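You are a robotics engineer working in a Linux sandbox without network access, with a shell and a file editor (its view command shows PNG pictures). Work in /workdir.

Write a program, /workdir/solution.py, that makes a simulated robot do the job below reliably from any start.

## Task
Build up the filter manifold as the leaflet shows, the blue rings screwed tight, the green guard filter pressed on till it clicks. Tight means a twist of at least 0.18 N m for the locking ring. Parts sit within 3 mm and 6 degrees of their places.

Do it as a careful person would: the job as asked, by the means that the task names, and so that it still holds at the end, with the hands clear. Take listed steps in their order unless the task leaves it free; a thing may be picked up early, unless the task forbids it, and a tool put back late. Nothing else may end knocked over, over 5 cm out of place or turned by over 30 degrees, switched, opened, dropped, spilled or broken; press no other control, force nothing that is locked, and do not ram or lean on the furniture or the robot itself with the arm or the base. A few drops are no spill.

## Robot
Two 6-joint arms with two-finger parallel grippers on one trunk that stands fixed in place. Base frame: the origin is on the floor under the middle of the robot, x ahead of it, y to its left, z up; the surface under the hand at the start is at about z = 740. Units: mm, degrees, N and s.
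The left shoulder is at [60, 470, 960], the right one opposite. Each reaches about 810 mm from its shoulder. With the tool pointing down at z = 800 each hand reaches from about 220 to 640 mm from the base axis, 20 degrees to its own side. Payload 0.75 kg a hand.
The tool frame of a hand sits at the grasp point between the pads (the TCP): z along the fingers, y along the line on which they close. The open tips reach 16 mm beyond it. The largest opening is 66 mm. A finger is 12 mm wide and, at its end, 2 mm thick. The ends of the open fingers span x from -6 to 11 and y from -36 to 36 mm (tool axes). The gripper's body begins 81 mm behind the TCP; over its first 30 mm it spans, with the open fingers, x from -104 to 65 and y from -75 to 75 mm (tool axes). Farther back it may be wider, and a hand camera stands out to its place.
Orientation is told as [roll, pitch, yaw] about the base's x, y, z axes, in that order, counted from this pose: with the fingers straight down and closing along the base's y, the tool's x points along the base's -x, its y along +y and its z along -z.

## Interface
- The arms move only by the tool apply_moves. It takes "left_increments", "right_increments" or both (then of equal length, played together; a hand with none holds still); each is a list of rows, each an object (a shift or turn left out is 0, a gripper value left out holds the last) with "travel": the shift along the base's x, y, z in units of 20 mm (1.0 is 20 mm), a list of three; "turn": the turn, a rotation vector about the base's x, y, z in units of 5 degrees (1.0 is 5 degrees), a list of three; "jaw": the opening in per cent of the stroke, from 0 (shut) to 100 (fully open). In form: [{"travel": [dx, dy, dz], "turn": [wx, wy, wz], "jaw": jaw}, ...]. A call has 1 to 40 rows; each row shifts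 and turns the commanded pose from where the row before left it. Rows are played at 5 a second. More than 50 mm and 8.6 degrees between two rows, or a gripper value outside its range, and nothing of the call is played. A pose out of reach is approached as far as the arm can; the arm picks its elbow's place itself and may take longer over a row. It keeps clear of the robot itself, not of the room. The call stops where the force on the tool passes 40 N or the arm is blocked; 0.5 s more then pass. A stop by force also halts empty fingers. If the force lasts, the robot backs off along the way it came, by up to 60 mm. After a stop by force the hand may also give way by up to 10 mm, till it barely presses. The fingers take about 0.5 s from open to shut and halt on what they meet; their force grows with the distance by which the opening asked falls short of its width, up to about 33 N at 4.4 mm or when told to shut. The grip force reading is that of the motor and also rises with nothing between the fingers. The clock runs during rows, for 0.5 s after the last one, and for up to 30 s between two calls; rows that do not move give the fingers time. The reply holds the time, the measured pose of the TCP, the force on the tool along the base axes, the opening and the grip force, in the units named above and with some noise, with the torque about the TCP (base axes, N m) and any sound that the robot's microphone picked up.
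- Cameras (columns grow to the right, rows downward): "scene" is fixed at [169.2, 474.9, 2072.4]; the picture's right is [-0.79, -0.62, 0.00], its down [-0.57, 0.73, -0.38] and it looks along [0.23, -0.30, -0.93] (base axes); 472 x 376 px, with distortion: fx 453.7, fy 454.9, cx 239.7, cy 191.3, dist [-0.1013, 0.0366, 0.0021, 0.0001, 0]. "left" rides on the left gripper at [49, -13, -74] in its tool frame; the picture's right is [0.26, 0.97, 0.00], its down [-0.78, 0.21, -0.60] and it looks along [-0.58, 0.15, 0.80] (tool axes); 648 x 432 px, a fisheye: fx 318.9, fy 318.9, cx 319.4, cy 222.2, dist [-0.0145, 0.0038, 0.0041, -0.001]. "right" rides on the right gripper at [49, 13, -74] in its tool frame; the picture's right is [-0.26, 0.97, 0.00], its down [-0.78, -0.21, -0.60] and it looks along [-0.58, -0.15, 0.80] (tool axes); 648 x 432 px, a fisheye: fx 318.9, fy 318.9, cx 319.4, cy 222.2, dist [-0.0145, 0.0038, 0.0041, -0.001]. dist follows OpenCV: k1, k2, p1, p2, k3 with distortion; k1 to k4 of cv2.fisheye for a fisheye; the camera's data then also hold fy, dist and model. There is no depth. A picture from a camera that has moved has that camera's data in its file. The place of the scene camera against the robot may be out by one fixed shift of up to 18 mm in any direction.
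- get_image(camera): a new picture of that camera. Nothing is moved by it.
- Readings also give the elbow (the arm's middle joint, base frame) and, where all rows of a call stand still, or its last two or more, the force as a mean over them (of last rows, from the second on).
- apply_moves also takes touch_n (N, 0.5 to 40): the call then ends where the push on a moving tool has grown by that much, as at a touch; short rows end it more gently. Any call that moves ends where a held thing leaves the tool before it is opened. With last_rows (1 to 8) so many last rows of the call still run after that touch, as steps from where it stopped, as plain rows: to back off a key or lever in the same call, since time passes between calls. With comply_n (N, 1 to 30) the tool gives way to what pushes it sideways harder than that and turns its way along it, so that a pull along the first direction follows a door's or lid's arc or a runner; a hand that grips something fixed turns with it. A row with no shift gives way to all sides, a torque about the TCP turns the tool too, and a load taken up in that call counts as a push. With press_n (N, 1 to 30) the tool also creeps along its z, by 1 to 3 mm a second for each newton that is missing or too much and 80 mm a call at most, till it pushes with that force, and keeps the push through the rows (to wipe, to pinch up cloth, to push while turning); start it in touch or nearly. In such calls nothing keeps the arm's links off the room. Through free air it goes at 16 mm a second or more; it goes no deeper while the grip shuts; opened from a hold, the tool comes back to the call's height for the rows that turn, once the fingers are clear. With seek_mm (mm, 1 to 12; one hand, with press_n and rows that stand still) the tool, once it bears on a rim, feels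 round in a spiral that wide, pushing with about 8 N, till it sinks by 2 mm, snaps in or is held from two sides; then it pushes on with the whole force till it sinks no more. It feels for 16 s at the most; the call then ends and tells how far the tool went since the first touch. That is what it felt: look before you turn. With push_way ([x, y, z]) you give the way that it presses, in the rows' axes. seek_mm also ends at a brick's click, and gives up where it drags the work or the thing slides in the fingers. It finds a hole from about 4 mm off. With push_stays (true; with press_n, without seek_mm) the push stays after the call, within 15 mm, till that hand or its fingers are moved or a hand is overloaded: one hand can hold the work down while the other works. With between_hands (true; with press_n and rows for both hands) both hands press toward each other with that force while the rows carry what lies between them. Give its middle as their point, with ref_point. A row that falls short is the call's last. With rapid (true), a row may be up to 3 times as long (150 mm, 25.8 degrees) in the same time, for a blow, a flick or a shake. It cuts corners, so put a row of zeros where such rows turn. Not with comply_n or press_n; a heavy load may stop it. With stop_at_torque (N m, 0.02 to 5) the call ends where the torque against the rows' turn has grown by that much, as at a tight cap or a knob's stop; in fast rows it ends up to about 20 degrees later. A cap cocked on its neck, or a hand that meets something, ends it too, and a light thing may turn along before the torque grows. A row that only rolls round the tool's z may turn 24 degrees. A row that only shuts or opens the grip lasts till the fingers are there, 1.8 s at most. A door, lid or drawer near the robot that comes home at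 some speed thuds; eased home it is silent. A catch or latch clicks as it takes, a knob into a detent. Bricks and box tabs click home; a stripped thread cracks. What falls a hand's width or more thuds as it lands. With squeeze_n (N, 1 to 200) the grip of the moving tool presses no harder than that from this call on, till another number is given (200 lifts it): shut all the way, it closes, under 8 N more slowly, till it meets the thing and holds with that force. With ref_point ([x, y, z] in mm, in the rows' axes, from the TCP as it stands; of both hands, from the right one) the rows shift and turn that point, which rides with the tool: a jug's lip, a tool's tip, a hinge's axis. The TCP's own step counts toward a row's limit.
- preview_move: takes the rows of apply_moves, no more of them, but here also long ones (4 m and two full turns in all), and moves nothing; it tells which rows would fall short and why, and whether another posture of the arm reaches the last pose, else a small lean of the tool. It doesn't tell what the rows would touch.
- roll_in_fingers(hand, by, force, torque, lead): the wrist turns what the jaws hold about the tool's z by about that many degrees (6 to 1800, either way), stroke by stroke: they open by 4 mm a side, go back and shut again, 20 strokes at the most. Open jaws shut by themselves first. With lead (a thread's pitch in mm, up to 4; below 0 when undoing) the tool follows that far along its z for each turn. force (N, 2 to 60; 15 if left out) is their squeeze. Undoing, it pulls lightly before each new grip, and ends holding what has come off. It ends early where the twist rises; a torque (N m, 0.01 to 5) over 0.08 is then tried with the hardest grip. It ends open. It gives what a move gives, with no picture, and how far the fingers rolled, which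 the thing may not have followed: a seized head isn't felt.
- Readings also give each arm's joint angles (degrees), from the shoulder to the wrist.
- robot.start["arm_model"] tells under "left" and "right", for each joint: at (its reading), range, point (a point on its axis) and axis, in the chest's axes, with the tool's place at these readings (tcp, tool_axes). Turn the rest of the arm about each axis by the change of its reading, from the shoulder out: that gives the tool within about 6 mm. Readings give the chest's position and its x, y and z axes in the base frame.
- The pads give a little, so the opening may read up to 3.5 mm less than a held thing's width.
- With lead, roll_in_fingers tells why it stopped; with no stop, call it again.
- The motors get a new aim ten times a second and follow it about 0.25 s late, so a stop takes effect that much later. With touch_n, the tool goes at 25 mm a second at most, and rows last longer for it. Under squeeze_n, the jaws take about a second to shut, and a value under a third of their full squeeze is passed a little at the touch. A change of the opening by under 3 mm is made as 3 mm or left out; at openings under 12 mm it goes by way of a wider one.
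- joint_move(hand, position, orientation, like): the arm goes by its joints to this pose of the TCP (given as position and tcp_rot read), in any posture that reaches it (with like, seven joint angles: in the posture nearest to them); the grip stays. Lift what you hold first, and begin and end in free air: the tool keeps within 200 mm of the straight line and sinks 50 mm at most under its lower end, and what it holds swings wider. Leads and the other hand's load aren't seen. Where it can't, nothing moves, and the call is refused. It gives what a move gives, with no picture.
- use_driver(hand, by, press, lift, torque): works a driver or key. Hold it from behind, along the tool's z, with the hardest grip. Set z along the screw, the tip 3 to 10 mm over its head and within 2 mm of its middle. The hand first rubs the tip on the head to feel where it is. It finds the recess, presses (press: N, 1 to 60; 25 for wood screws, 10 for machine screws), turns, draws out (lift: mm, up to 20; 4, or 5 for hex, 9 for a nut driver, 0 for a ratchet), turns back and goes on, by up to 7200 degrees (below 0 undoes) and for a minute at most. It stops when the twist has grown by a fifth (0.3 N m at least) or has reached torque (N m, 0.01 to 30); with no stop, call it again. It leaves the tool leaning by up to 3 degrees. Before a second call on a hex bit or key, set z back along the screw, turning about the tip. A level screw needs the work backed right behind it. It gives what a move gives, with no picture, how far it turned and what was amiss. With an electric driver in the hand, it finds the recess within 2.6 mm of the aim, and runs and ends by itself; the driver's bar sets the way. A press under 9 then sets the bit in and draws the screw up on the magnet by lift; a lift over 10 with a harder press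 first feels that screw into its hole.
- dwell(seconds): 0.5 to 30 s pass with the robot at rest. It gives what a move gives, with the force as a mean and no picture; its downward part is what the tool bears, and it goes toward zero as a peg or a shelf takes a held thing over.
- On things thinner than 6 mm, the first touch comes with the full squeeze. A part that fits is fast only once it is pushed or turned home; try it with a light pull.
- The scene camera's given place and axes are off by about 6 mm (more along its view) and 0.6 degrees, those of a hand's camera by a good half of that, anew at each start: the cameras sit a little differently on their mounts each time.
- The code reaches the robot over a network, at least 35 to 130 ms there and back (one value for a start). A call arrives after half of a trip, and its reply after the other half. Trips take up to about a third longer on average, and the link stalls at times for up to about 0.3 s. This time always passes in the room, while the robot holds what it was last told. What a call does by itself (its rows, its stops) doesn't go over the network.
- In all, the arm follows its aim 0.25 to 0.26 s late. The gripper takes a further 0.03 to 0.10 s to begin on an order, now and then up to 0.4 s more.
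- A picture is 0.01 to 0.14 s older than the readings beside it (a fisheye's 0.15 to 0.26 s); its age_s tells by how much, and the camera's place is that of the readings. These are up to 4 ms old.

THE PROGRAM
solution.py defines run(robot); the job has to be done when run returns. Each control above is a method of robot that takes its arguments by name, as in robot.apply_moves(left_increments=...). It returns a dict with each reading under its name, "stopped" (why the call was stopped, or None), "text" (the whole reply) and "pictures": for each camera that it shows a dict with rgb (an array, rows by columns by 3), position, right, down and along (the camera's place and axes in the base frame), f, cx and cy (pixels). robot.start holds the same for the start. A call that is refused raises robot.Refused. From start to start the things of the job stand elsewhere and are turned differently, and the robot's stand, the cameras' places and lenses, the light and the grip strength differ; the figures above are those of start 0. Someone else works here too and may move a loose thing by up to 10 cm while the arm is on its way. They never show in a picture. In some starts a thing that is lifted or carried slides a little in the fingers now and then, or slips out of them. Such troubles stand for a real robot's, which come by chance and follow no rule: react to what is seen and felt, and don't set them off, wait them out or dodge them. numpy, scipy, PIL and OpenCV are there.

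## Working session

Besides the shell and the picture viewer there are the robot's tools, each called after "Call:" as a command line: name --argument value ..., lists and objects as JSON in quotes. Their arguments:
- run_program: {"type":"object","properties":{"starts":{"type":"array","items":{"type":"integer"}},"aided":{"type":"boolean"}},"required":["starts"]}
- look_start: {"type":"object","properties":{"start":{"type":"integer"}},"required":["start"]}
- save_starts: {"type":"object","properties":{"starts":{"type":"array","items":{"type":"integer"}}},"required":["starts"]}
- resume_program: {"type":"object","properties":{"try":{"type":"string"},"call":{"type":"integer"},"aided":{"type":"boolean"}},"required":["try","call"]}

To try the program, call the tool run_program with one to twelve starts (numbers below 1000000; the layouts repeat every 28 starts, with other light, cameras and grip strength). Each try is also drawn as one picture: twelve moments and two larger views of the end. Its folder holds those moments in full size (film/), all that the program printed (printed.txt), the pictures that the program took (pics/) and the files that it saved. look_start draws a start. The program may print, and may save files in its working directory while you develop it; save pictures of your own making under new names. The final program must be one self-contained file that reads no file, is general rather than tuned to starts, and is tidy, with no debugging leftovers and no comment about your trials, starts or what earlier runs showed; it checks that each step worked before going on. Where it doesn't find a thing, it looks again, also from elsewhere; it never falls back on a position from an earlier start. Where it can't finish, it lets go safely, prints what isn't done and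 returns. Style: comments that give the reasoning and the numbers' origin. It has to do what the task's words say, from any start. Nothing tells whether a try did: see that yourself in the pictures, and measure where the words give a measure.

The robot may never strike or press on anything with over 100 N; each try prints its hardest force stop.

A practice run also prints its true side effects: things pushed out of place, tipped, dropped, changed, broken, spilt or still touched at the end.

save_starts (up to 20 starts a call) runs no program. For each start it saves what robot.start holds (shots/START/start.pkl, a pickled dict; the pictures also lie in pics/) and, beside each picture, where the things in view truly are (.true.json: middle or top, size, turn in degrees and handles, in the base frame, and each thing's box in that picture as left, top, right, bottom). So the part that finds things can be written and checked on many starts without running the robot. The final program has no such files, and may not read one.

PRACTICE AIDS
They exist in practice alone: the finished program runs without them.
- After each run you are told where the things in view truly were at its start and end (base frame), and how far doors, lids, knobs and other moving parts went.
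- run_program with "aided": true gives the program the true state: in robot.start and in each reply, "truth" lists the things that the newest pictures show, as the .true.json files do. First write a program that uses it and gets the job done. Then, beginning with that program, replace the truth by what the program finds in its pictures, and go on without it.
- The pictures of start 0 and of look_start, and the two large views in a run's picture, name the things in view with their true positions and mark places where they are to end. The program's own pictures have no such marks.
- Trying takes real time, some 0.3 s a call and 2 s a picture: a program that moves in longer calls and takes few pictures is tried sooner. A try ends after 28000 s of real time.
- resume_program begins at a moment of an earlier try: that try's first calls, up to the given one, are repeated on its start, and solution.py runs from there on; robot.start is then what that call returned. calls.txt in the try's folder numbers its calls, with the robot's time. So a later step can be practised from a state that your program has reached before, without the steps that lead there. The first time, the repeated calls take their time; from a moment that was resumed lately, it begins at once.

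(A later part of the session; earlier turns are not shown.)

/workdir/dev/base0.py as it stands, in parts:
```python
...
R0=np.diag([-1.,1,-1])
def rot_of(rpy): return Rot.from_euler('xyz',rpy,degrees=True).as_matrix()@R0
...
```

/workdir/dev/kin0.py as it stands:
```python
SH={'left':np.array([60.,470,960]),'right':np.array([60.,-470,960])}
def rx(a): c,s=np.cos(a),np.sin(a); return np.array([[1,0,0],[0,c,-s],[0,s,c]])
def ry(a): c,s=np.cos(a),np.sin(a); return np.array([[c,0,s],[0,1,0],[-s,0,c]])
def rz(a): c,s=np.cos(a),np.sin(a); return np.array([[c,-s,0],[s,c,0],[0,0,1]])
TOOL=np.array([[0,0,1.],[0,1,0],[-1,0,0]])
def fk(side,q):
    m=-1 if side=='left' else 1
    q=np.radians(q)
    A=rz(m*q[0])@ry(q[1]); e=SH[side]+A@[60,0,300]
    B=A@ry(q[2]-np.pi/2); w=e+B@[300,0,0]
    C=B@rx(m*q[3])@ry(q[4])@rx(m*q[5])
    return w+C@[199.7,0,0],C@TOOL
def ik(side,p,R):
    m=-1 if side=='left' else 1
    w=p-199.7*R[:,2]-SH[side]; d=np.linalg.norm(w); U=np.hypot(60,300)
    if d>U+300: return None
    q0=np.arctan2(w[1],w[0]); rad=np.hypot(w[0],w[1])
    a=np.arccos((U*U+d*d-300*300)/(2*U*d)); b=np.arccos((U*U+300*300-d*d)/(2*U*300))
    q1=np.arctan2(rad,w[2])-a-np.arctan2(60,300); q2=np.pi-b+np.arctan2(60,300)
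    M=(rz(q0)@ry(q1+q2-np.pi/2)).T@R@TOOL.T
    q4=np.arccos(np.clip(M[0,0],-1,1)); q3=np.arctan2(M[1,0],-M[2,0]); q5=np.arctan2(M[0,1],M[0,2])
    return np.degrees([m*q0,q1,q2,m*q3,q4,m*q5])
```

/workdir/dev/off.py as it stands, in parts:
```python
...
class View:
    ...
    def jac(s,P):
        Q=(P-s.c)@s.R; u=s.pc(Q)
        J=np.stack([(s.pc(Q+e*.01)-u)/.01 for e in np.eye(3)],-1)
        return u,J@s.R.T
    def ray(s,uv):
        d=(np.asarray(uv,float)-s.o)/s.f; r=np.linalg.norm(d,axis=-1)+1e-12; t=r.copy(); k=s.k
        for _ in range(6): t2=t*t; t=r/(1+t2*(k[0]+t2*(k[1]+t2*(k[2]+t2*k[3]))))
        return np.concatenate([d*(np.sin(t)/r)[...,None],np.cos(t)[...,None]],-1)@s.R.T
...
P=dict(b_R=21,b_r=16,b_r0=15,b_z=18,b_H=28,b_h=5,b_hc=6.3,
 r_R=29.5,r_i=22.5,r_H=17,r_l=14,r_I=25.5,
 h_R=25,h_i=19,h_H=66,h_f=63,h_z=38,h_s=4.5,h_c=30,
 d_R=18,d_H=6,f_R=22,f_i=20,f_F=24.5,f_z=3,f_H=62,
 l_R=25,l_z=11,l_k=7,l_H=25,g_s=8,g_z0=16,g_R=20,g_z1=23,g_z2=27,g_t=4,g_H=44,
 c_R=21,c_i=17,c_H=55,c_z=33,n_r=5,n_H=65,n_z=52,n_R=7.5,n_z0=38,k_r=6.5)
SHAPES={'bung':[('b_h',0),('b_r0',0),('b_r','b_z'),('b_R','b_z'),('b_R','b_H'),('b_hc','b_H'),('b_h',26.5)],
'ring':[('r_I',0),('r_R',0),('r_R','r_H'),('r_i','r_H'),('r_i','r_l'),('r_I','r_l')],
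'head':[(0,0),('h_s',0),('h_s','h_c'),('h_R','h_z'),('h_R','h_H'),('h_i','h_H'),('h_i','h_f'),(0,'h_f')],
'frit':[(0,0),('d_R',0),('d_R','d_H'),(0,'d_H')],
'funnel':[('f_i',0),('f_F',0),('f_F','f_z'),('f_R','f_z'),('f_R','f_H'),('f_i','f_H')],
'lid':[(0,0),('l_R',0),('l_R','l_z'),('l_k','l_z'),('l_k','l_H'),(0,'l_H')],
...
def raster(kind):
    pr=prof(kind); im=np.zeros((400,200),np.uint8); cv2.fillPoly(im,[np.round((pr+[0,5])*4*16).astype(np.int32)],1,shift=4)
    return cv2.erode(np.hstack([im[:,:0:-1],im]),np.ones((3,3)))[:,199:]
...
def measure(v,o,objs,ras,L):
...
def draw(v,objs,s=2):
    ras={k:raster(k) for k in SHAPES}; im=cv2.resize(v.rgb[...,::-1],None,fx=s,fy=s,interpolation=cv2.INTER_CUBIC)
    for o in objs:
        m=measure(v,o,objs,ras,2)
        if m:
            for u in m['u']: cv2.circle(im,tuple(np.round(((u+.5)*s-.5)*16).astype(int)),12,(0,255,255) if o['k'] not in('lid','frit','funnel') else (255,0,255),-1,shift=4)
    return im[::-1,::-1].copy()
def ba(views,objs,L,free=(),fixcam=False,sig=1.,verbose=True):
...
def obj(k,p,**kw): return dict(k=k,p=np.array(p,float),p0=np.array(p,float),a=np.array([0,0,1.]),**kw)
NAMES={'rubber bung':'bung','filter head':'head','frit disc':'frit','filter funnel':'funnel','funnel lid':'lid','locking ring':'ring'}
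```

View /tmp/a.png

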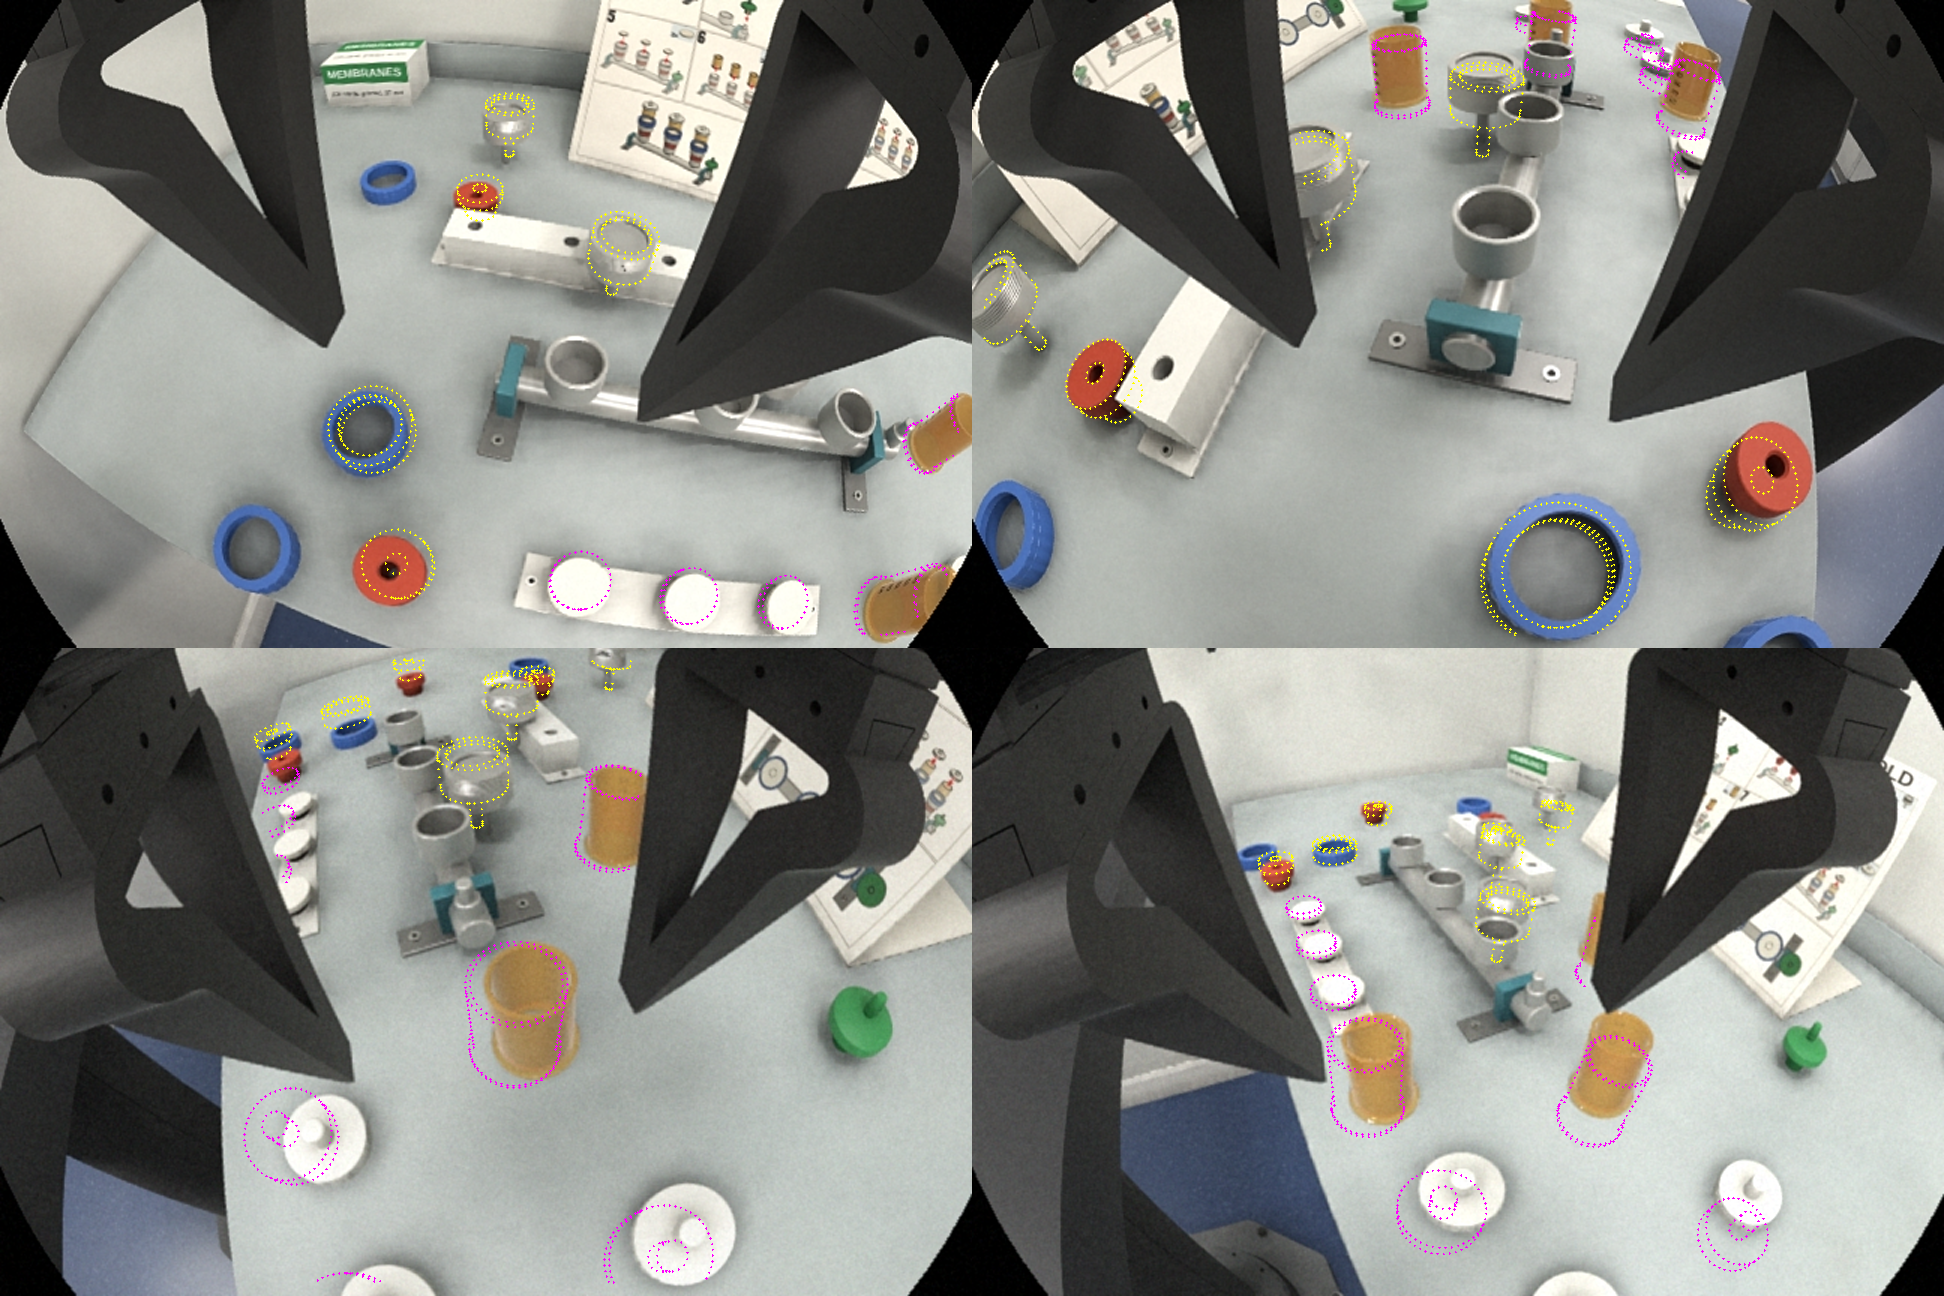

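```bash
cd /workdir && cat >> dev/off.py <<'E'
def scoremap(v,m,S=30,st=1.5):
    if not hasattr(v,'ori'):
        g=cv2.GaussianBlur(v.img,(0,0),.8); gx=cv2.Sobel(g,-1,1,0)/8; gy=cv2.Sobel(g,-1,0,1)/8
        xx,xy,yy=(gx*gx).sum(2),(gx*gy).sum(2),(gy*gy).sum(2); tot=xx+yy+1e-6; v.ori=[]
        for a in np.arange(8)*np.pi/8:
            c,s=np.cos(a),np.sin(a); e=c*c*xx+2*c*s*xy+s*s*yy
            r=((2*e/tot-1)*tot/(tot+9)).astype(np.float32); r[v.mask>0]=.1
            v.ori.append(cv2.copyMakeBorder(r,64,64,64,64,0,value=.1))
        v.ori=np.array(v.ori)
    k=np.round(np.arctan2(m['n'][:,1],m['n'][:,0])/np.pi*8).astype(int)%8; u=np.round(m['u']).astype(int)+64
    out=np.zeros((2*S+1,2*S+1),np.float32)
    for kk,(x,y) in zip(k,u): out+=v.ori[kk,y-S:y+S+1,x-S:x+S+1]
    return out/len(k)**.7
def coarse(v,objs,S=36,sp=8,sa=.04):
    ras={k:raster(k) for k in SHAPES}; maps=[];Js=[]
    for o in objs:
        m=measure(v,o,objs,ras,2)
        if m is None or len(m['u'])<20: continue
        X=m['X'].mean(0)[None]; u,J=v.jac(X); J=J[0]
        maps.append(scoremap(v,m,S)); Js.append(np.c_[-J,-np.cross(X[0]-v.c,J)])
    if not maps: return
    rng=np.random.default_rng(0); sg=np.r_[[sp]*3,[sa]*3]; X=rng.normal(size=(40000,6))*sg
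    for blur,sc in ((3,.3),(2,.15),(1,.07),(.5,.03)):
        t=-.15*((X/sg)**2).sum(1)
        for mp,J in zip(maps,Js):
            q=np.clip(np.round(X@J.T+S).astype(int),0,2*S); t+=cv2.GaussianBlur(cv2.dilate(mp,np.ones((int(blur)*2+1,)*2)),(0,0),blur/2+.3)[q[:,1],q[:,0]]
        top=X[np.argsort(-t)[:40]]; X=np.r_[top,np.repeat(top,400,0)+rng.normal(size=(16000,6))*sg*sc]
    x=top[0]; v.c=v.c+x[:3]; v.R=Rot.from_rotvec(x[3:]).as_matrix()@v.R
E
cat > /tmp/t.py <<'E'
exec(open('/workdir/dev/off.py').read())
L=pickle.load(open('/workdir/runs/006_start0/log.pkl','rb'))
V=[View(r['pictures'][s]) for s,rep,r,cp,cR in L]
tr={(t['name'],tuple(t['centre'])):t for e in L for t in e[2]['truth']}
objs=[obj(NAMES[t['name']],t['centre'][:2]+[t['foot_top_z'][0]],w=[12,12,1e4 if t['foot_top_z'][0]!=745 else 3]) for t in tr.values()]
t=time.time()
for v in V: coarse(v,objs); coarse(v,objs,15,3,.012)
print(time.time()-t)
for l,s in ((5,3),(4,2),(3,1),(3,1)): ba(V,objs,l,sig=s)
print(time.time()-t)
def tri(obs):
    A=0;b=0
    for i,x,y in obs:
        d=V[i].ray([647-x%648,431-y%432]); M=np.eye(3)-np.outer(d,d); A=A+M; b=b+M@V[i].c
    return np.linalg.solve(A,b)
print('cups',tri([(0,383,240),(10,997,142),(12,508,766),(2,1590,175)]),tri([(3,289,618),(10,1020,74),(4,789,709),(2,1724,149)]),tri([(3,409,590),(4,950,669),(27,296,118)]))
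print('nip',tri([(4,1025,655),(27,311,159),(3,461,580)]))
print('guard',tri([(29,1584,150),(30,300,678),(27,586,233),(4,1018,576)]))
print('ring',tri([(0,258,119),(13,851,706),(11,1416,315)]),tri([(0,171,366),(1,817,344),(9,438,381)]))
print('hole',tri([(12,317,635),(13,1016,810),(10,775,245)]),tri([(12,419,627),(13,1153,804),(11,1537,180)]),tri([(0,447,174),(4,747,647),(2,1620,104)]))
pickle.dump(([(v.c,v.R) for v in V],objs),open('/tmp/ba1.pkl','wb'))
cv2.imwrite('/tmp/a.png',np.vstack([np.hstack([draw(V[i],objs,1.5) for i in r]) for r in ([0,10],[27,34])]))
E
python3 /tmp/t.py
```

```text
10.100375175476074
5 {'bung': 0.8, 'frit': 0.79, 'funnel': 0.88, 'head': 0.81, 'ring': 0.7, 'lid': 0.59}
4 {'bung': 0.51, 'frit': 0.53, 'funnel': 0.76, 'head': 0.57, 'ring': 0.48, 'lid': 0.35}
3 {'bung': 0.4, 'frit': 0.45, 'funnel': 0.72, 'head': 0.46, 'ring': 0.46, 'lid': 0.29}
3 {'bung': 0.36, 'frit': 0.41, 'funnel': 0.71, 'head': 0.45, 'ring': 0.46, 'lid': 0.26}
14.144296646118164
cups [489.79694978 195.63717703 801.1345265 ] [490.6466785   94.07143825 798.83488138] [491.3179071   -5.4596372  797.58962589]
nip [490.53824921 -66.54977014 794.95297758]
guard [ 682.8830137  -219.1220111   787.71572227]
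ring [697.95752943 417.45556669 752.93367884] [327.55918899 364.46753301 750.01960226]
hole [618.46026601 297.61722501 777.25565877] [619.27543471 214.43820005 774.86327688] [626.61095563 133.79890906 767.03569256]
```

View /tmp/a.png

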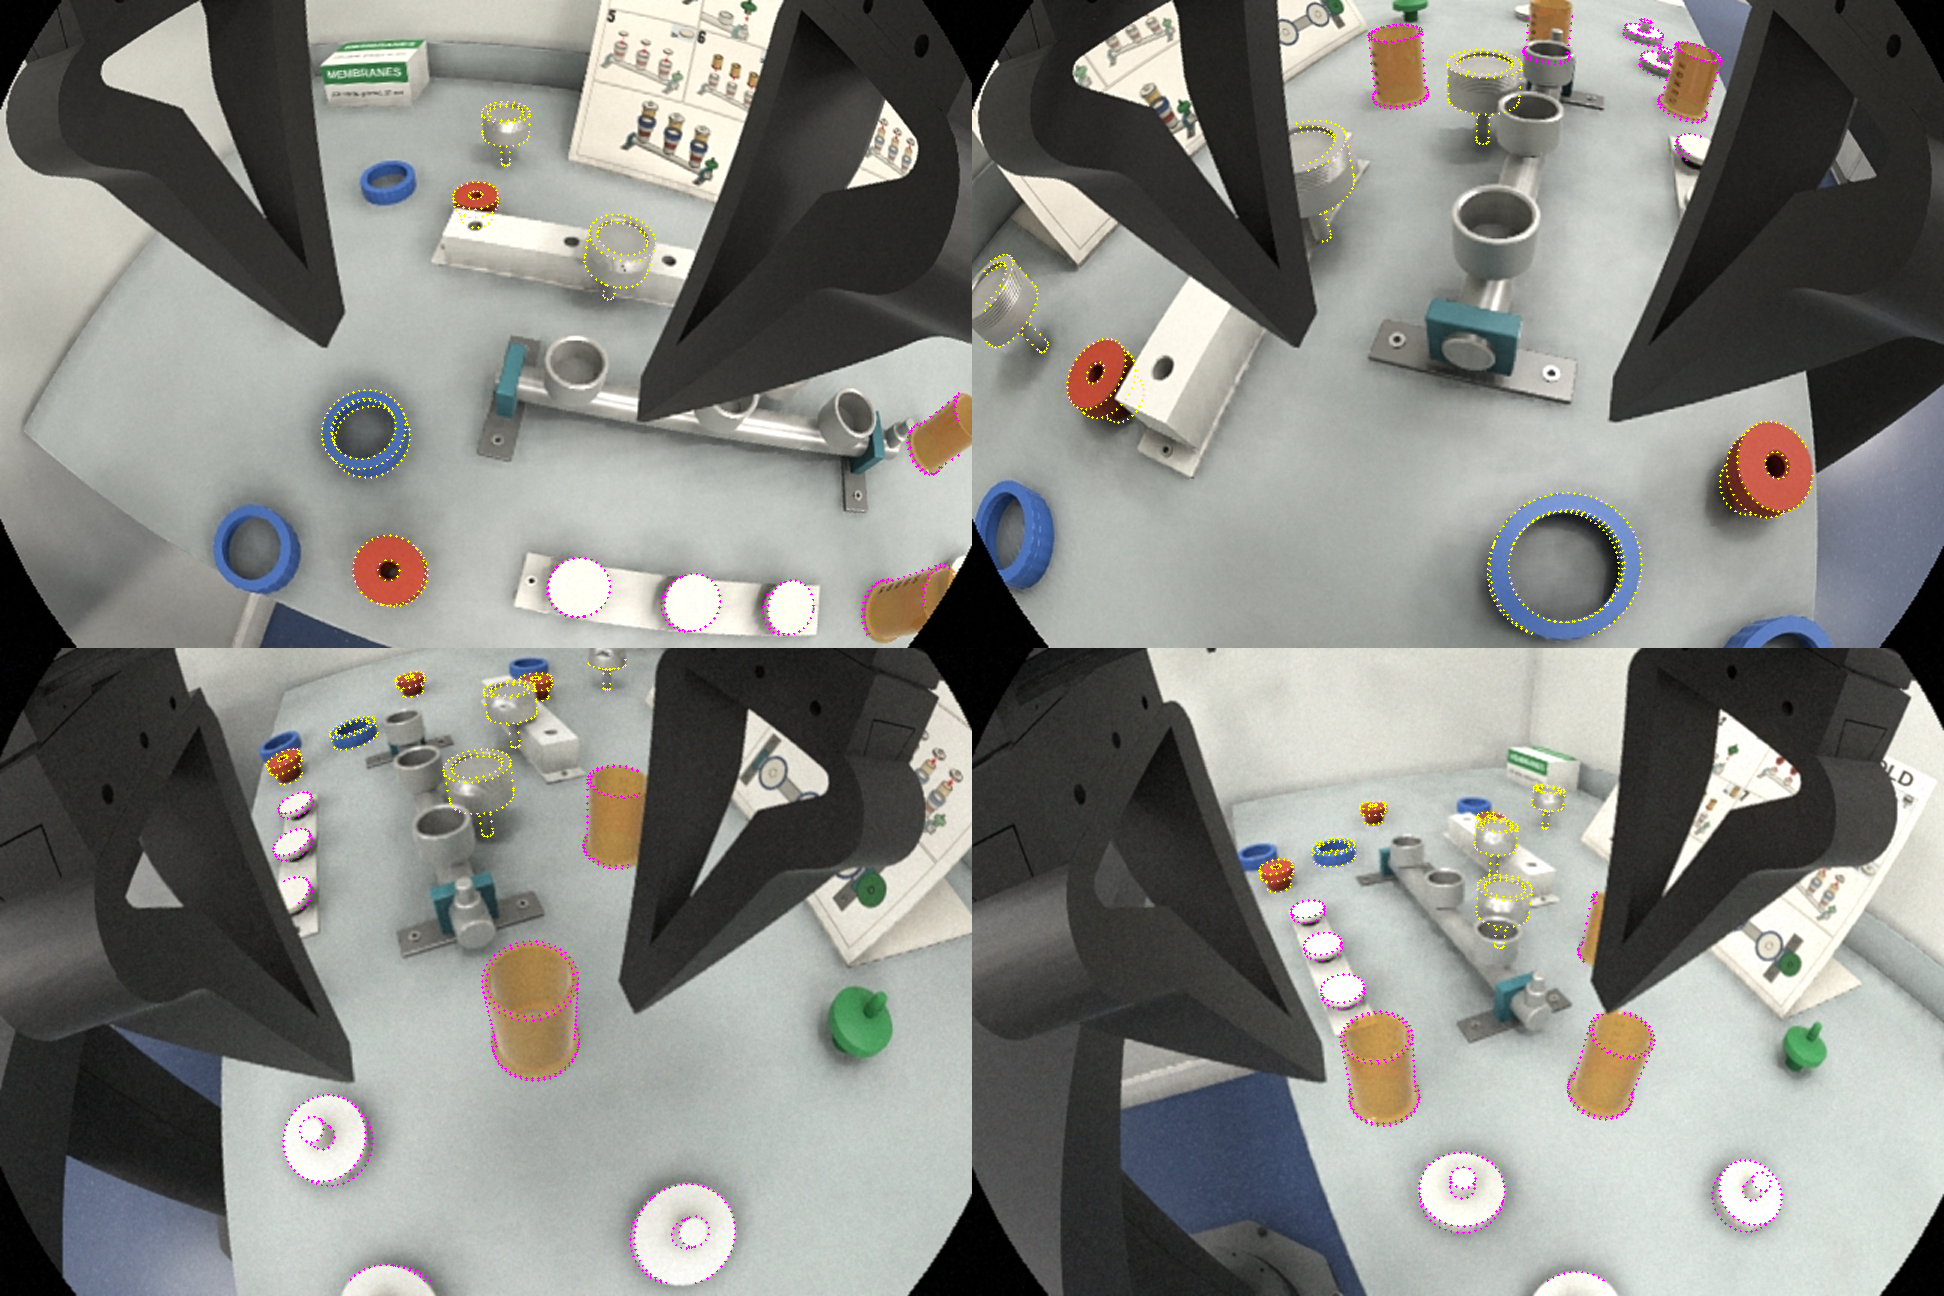

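```bash
cd /workdir && cat > /tmp/t.py <<'E'
exec(open('/workdir/dev/off.py').read())
L=pickle.load(open('/workdir/runs/006_start0/log.pkl','rb'))
V=[View(r['pictures'][s]) for s,rep,r,cp,cR in L]
cams,objs=pickle.load(open('/tmp/ba1.pkl','rb'))
for v,(c,R) in zip(V,cams): v.c,v.R=c,R
P.update(c_H=59,n_H=55,n_z=43,n_z0=30,g_H=47,c_z=38)
objs+=[obj('cup',[490,y,740]) for y in (195,95,-5)]+[obj('nipple',[490,-66,740]),obj('guard',[683,-219,740]),obj('ring',[696,417,740]),obj('ring',[327,364,740])]+[obj('hole',[619,y,776],w=[.01,.01,.01]) for y in (296,215,135)]
for l,s in ((6,3),(5,2),(4,1.5)): ba(V,objs,l,sig=s,free=['c_H','c_R','c_i','n_H','n_z','g_H','g_z1','g_z0','g_R'])
fixed=['b_H','r_H','h_H','d_H','f_H','l_H','r_l','r_I','h_c','g_z2','n_z0','b_h']
for l,s in ((4,1.5),(3,1),(3,1),(3,1),(2,.7),(2,.7),(2,.7),(2,.5)): ba(V,objs,l,sig=s,free=[k for k in P if k not in fixed])
print({k:round(v,2) for k,v in P.items()})
for o in objs: print(o['k'],o['p'].round(2),o['p0'])
pickle.dump(([(v.c,v.R) for v in V],objs,P),open('/workdir/dev/ba2.pkl','wb'))
for (s,rep,r,cp,cR),v in zip(L,V):
    R=rot_of(rep[s+'_tcp_rot']); p=np.array(rep[s+'_position']); dR=v.R@v.R0.T
    tcp=v.c+dR@(p-v.c0)
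    print(s,np.delete(rep[s+'_joint angles'],2),'n',int(v.n),'dtcp',(tcp-p).round(1),'rot(tool)',(R.T@Rot.from_matrix(dR).as_rotvec(degrees=True)).round(2))
def crop(i,x,y,h=60):
    im=draw(V[i],objs,4); x%=648;y%=432
    im=cv2.copyMakeBorder(im,400,400,400,400,0)
    return cv2.resize(im[4*(y+100-h):4*(y+100+h),4*(x+100-h):4*(x+100+h)],(480,480),interpolation=cv2.INTER_AREA)
c=[crop(15,340,1060),crop(16,1073,1055),crop(16,928,1130,65),crop(14,1634,735),crop(4,789,720),crop(4,1012,685,50),crop(4,1165,780,70),crop(30,307,710,50),crop(31,1023,600),crop(31,1045,495,40),crop(31,826,495,40),crop(2,1787,327,50)]
cv2.imwrite('/tmp/a.png',np.vstack([np.hstack(c[j:j+4]) for j in (0,4,8)]))
E
python3 /tmp/t.py
```

```text
6 {'bung': 0.4, 'frit': 0.45, 'funnel': 0.8, 'head': 0.72, 'ring': 0.81, 'cup': 2.1, 'nipple': 1.2, 'hole': 0.59, 'lid': 0.3, 'guard': 1.58}
5 {'bung': 0.42, 'frit': 0.47, 'funnel': 0.77, 'head': 0.64, 'ring': 0.5, 'cup': 1.02, 'nipple': 0.92, 'hole': 0.37, 'lid': 0.32, 'guard': 0.98}
4 {'bung': 0.4, 'frit': 0.44, 'funnel': 0.74, 'head': 0.54, 'ring': 0.44, 'cup': 0.68, 'nipple': 0.71, 'hole': 0.38, 'lid': 0.29, 'guard': 0.6}
4 {'bung': 0.39, 'frit': 0.44, 'funnel': 0.74, 'head': 0.52, 'ring': 0.43, 'cup': 0.64, 'nipple': 0.65, 'hole': 0.38, 'lid': 0.28, 'guard': 0.39}
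3 {'bung': 0.29, 'frit': 0.38, 'funnel': 0.49, 'head': 0.4, 'ring': 0.3, 'cup': 0.5, 'nipple': 0.47, 'hole': 0.19, 'lid': 0.24, 'guard': 0.28}
3 {'bung': 0.26, 'frit': 0.37, 'funnel': 0.39, 'head': 0.38, 'ring': 0.26, 'cup': 0.45, 'nipple': 0.39, 'hole': 0.16, 'lid': 0.22, 'guard': 0.26}
3 {'bung': 0.25, 'frit': 0.37, 'funnel': 0.37, 'head': 0.38, 'ring': 0.25, 'cup': 0.44, 'nipple': 0.33, 'hole': 0.17, 'lid': 0.23, 'guard': 0.26}
2 {'bung': 0.23, 'frit': 0.34, 'funnel': 0.34, 'head': 0.32, 'ring': 0.24, 'cup': 0.34, 'nipple': 0.28, 'hole': 0.17, 'lid': 0.21, 'guard': 0.23}
2 {'bung': 0.22, 'frit': 0.34, 'funnel': 0.34, 'head': 0.32, 'ring': 0.24, 'cup': 0.33, 'nipple': 0.29, 'hole': 0.17, 'lid': 0.21, 'guard': 0.21}
2 {'bung': 0.22, 'frit': 0.34, 'funnel': 0.33, 'head': 0.31, 'ring': 0.24, 'cup': 0.32, 'nipple': 0.28, 'hole': 0.17, 'lid': 0.21, 'guard': 0.24}
2 {'bung': 0.22, 'frit': 0.33, 'funnel': 0.33, 'head': 0.32, 'ring': 0.24, 'cup': 0.32, 'nipple': 0.28, 'hole': 0.17, 'lid': 0.21, 'guard': 0.23}
{'b_R': np.float64(20.86), 'b_r': np.float64(18.82), 'b_r0': np.float64(13.44), 'b_z': np.float64(16.87), 'b_H': 28, 'b_h': 5, 'b_hc': np.float64(5.56), 'r_R': np.float64(29.02), 'r_i': np.float64(21.95), 'r_H': 17, 'r_l': 14, 'r_I': 25.5, 'h_R': np.float64(24.82), 'h_i': np.float64(19.41), 'h_H': 66, 'h_f': np.float64(62.46), 'h_z': np.float64(38.0), 'h_s': np.float64(4.58), 'h_c': 30, 'd_R': np.float64(17.74), 'd_H': 6, 'f_R': np.float64(21.33), 'f_i': np.float64(21.43), 'f_F': np.float64(24.28), 'f_z': np.float64(0.76), 'f_H': 62, 'l_R': np.float64(25.09), 'l_z': np.float64(11.25), 'l_k': np.float64(6.65), 'l_H': 25, 'g_s': np.float64(8.1), 'g_z0': np.float64(20.13), 'g_R': np.float64(21.75), 'g_z1': np.float64(27.93), 'g_z2': 27, 'g_t': np.float64(4.26), 'g_H': np.float64(48.84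), 'c_R': np.float64(19.25), 'c_i': np.float64(15.82), 'c_H': np.float64(61.34), 'c_z': np.float64(38.92), 'n_r': np.float64(4.94), 'n_H': np.float64(57.51), 'n_z': np.float64(45.25), 'n_R': np.float64(7.96), 'n_z0': 30, 'k_r': np.float64(5.98)}
bung [669.98 311.19 740.  ] [670. 311. 740.]
head [769.88 305.88 740.  ] [770. 306. 740.]
frit [363.98 164.94 754.  ] [364. 165. 754.]
funnel [615.25  -9.33 740.  ] [615.  -9. 740.]
lid [ 533.81 -272.87  740.  ] [ 534. -273.  740.]
bung [522.96 434.05 740.  ] [523. 434. 740.]
head [528.07  47.85 740.  ] [528.  48. 740.]
frit [363.94  95.02 754.  ] [364.  95. 754.]
funnel [ 502.1 -143.   740. ] [ 502. -143.  740.]
lid [ 375.17 -168.39  740.  ] [ 375. -168.  740.]
bung [345.69 271.36 740.  ] [346. 271. 740.]
head [595.67 176.9  745.69] [596. 177. 745.]
frit [363.94  24.93 754.  ] [364.  25. 754.]
funnel [361.01 -77.77 740.  ] [361. -78. 740.]
lid [ 391.1  -267.12  740.  ] [ 391. -267.  740.]
ring [430.45 322.35 740.  ] [430. 322. 740.]
cup [488.82 194.84 740.  ] [490. 195. 740.]
cup [488.92  94.88 740.  ] [490.  95. 740.]
cup [488.96  -5.11 740.  ] [490.  -5. 740.]
nipple [488.97 -65.17 740.  ] [490. -66. 740.]
guard [ 681.3  -218.59  740.  ] [ 683. -219.  740.]
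ring [696.95 416.66 740.  ] [696. 417. 740.]
ring [326.55 364.6  740.  ] [327. 364. 740.]
hole [618.93 296.88 775.66] [619. 296. 776.]
hole [619.17 214.88 775.64] [619. 215. 776.]
hole [619.08 132.64 775.86] [619. 135. 776.]
left [37.9 11.3 91.5  0.  78.2 37.7] n 526 dtcp [-1.9 -3.8 -6.7] rot(tool) [-0.69 -1.97  0.23]
left [ 39.3   6.3 114.4   0.2  59.9  19.3] n 452 dtcp [-2.4 -3.9 -7. ] rot(tool) [-1.1  -1.52  0.64]
left [38.3 21.1 95.7  0.5 63.2  8.3] n 545 dtcp [-2.9 -3.7 -6.9] rot(tool) [-1.47 -1.34  0.57]
left [46.2 25.9 91.3 -0.5 53.2  6.6] n 488 dtcp [-3.4 -4.8 -6.3] rot(tool) [-1.14 -1.34  0.85]
left [51.1 31.3 85.6 -3.4 38.6  8.1] n 535 dtcp [-3.8 -7.4 -5.2] rot(tool) [-0.64 -1.24  1.11]
left [53.8 27.4 89.3 -0.1 64.1 23.5] n 528 dtcp [-3.5 -4.4 -6.4] rot(tool) [-0.89 -1.57  0.64]
left [58.9 17.1 89.7  0.6 74.4  9. ] n 559 dtcp [-3.2 -3.2 -6.3] rot(tool) [-1.33 -1.37  0.34]
left [51.9 22.4 71.2 11.5 95.3 52. ] n 476 dtcp [-3.4 -4.1 -7.2] rot(tool) [-0.26 -1.87 -0.19]
left [ 23.5  10.1 117.3   0.5  52.9  23.3] n 476 dtcp [-1.8 -3.6 -6.7] rot(tool) [-1.01 -1.57  0.79]
left [ 14.6  11.  117.8   1.2  51.6 -46. ] n 487 dtcp [-2.6 -0.3 -6.7] rot(tool) [-1.87  0.2   0.89]
left [ 21.6  25.9  90.1   1.1  65.2 -68.6] n 607 dtcp [-2.   0.4 -6.9] rot(tool) [-1.67  0.99  0.57]
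left [ 12.4  14.4  83.8   1.   84.4 -77.4] n 525 dtcp [-2.   1.4 -6.8] rot(tool) [-1.57  1.41  0.06]
left [20.1 30.2 76.7  0.6 73.5 -0.2] n 273 dtcp [-3.  -2.8 -6.6] rot(tool) [-1.82 -1.2   0.35]
left [14.4 35.6 73.7 -1.2 51.5  4.9] n 299 dtcp [-0.8 -5.2 -5.7] rot(tool) [-1.25 -1.37  0.86]
left [13.4 40.2 71.  -2.4 34.5  4.7] n 196 dtcp [-0.5 -7.5 -5. ] rot(tool) [-0.99 -1.66  1.23]
left [  9.5  25.7 101.    0.   53.9  39.5] n 113 dtcp [-0.8 -3.8 -5.8] rot(tool) [-0.42 -1.56  0.72]
left [ 26.4   1.3 137.1   1.   42.   -4.3] n 404 dtcp [-2.8 -2.4 -6.4] rot(tool) [-1.28 -1.    1.03]
left [ 17.8  -2.7 117.4  11.9  82.   34.4] n 315 dtcp [-3.  -2.4 -7.4] rot(tool) [-1.19 -1.85 -0.03]
left [ 36.   -6.1 120.9   3.   46.7 -45.7] n 406 dtcp [-1.2 -2.5 -6.5] rot(tool) [-1.66 -0.16  0.92]
left [ 36.8  -6.6 121.6   1.8  45.4  35.6] n 586 dtcp [-0.9 -5.9 -5.4] rot(tool) [-0.27 -1.51  0.97]
left [38.   9.9 92.3  0.2 77.5 38. ] n 540 dtcp [-1.5 -3.9 -6.9] rot(tool) [-0.63 -1.89  0.27]
right [44.8  5.3 98.6  0.4 76.3 44.7] n 348 dtcp [-4.9 -4.2 10.8] rot(tool) [-1.14  4.97  1.32]
right [ 44.7  11.9 109.5   0.8  58.   24.1] n 324 dtcp [-4.6 -6.1 10.2] rot(tool) [-2.51  4.08  2.39]
right [46.7 27.  89.2 -0.6 54.7  7.4] n 533 dtcp [ -3.1 -10.2   8.2] rot(tool) [-3.24  3.14  2.69]
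right [50.3 32.5 83.2  1.  40.5 -0.3] n 506 dtcp [ -0.1 -13.2   4.9] rot(tool) [-2.84  2.55  3.39]
right [59.7 29.7 80.1  0.7 71.8  9.4] n 512 dtcp [ -1.9 -10.8  12.3] rot(tool) [-3.89  3.28  1.62]
right [65.  29.9 79.7  0.  62.   5.1] n 507 dtcp [ -0.5 -13.7  11. ] rot(tool) [-3.76  2.92  2.33]
right [ 32.3  32.7  73.1   0.9  75.7 -57.8] n 490 dtcp [-1.1 -9.4 10.1] rot(tool) [-4.75 -2.05  1.23]
right [21.7 28.  92.7  0.7 60.5 21.1] n 133 dtcp [-8.5 -2.2  6.6] rot(tool) [-2.92  2.14  2.22]
right [22.9 39.4 71.6  0.4 59.5  2.8] n 246 dtcp [-4.8 -5.6  6.6] rot(tool) [-3.47  3.23  2.23]
right [22.  42.6 69.2  0.  43.7  1.9] n 75 dtcp [-0.9 -6.9  6.3] rot(tool) [-2.17  3.3   1.96]
right [ 42.   10.8 124.8   1.1  44.8  11.1] n 308 dtcp [-4.1 -5.9  9.8] rot(tool) [-2.93  3.44  3.06]
right [47.6 10.5 89.3  0.3 95.5 -1.9] n 270 dtcp [-2.8 -6.6 15.1] rot(tool) [-4.69  2.7  -0.04]
right [ 43.3  -1.4 115.8  -1.1  45.9  44. ] n 378 dtcp [-3.8 -6.2  5.5] rot(tool) [-0.25  4.12  3.18]
right [ 43.1  -1.4 115.5   0.2  47.2 -37.4] n 369 dtcp [ -1.5 -11.6   5.8] rot(tool) [-4.24  0.27  3.1 ]
right [35.2 26.9 88.9 -7.6 20.4 10.7] n 208 dtcp [  0.3 -14.6  -3. ] rot(tool) [-0.74  2.91  4.09]
right [ 41.2  36.   78.7 -53.3  20.6  63.7] n 30 dtcp [11.9 -9.9 -7.3] rot(tool) [2.68 0.76 2.83]
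right [45.   6.2 98.2 -0.3 75.6 44.7] n 315 dtcp [-4.6 -3.8 10.6] rot(tool) [-0.98  5.01  1.4 ]
```

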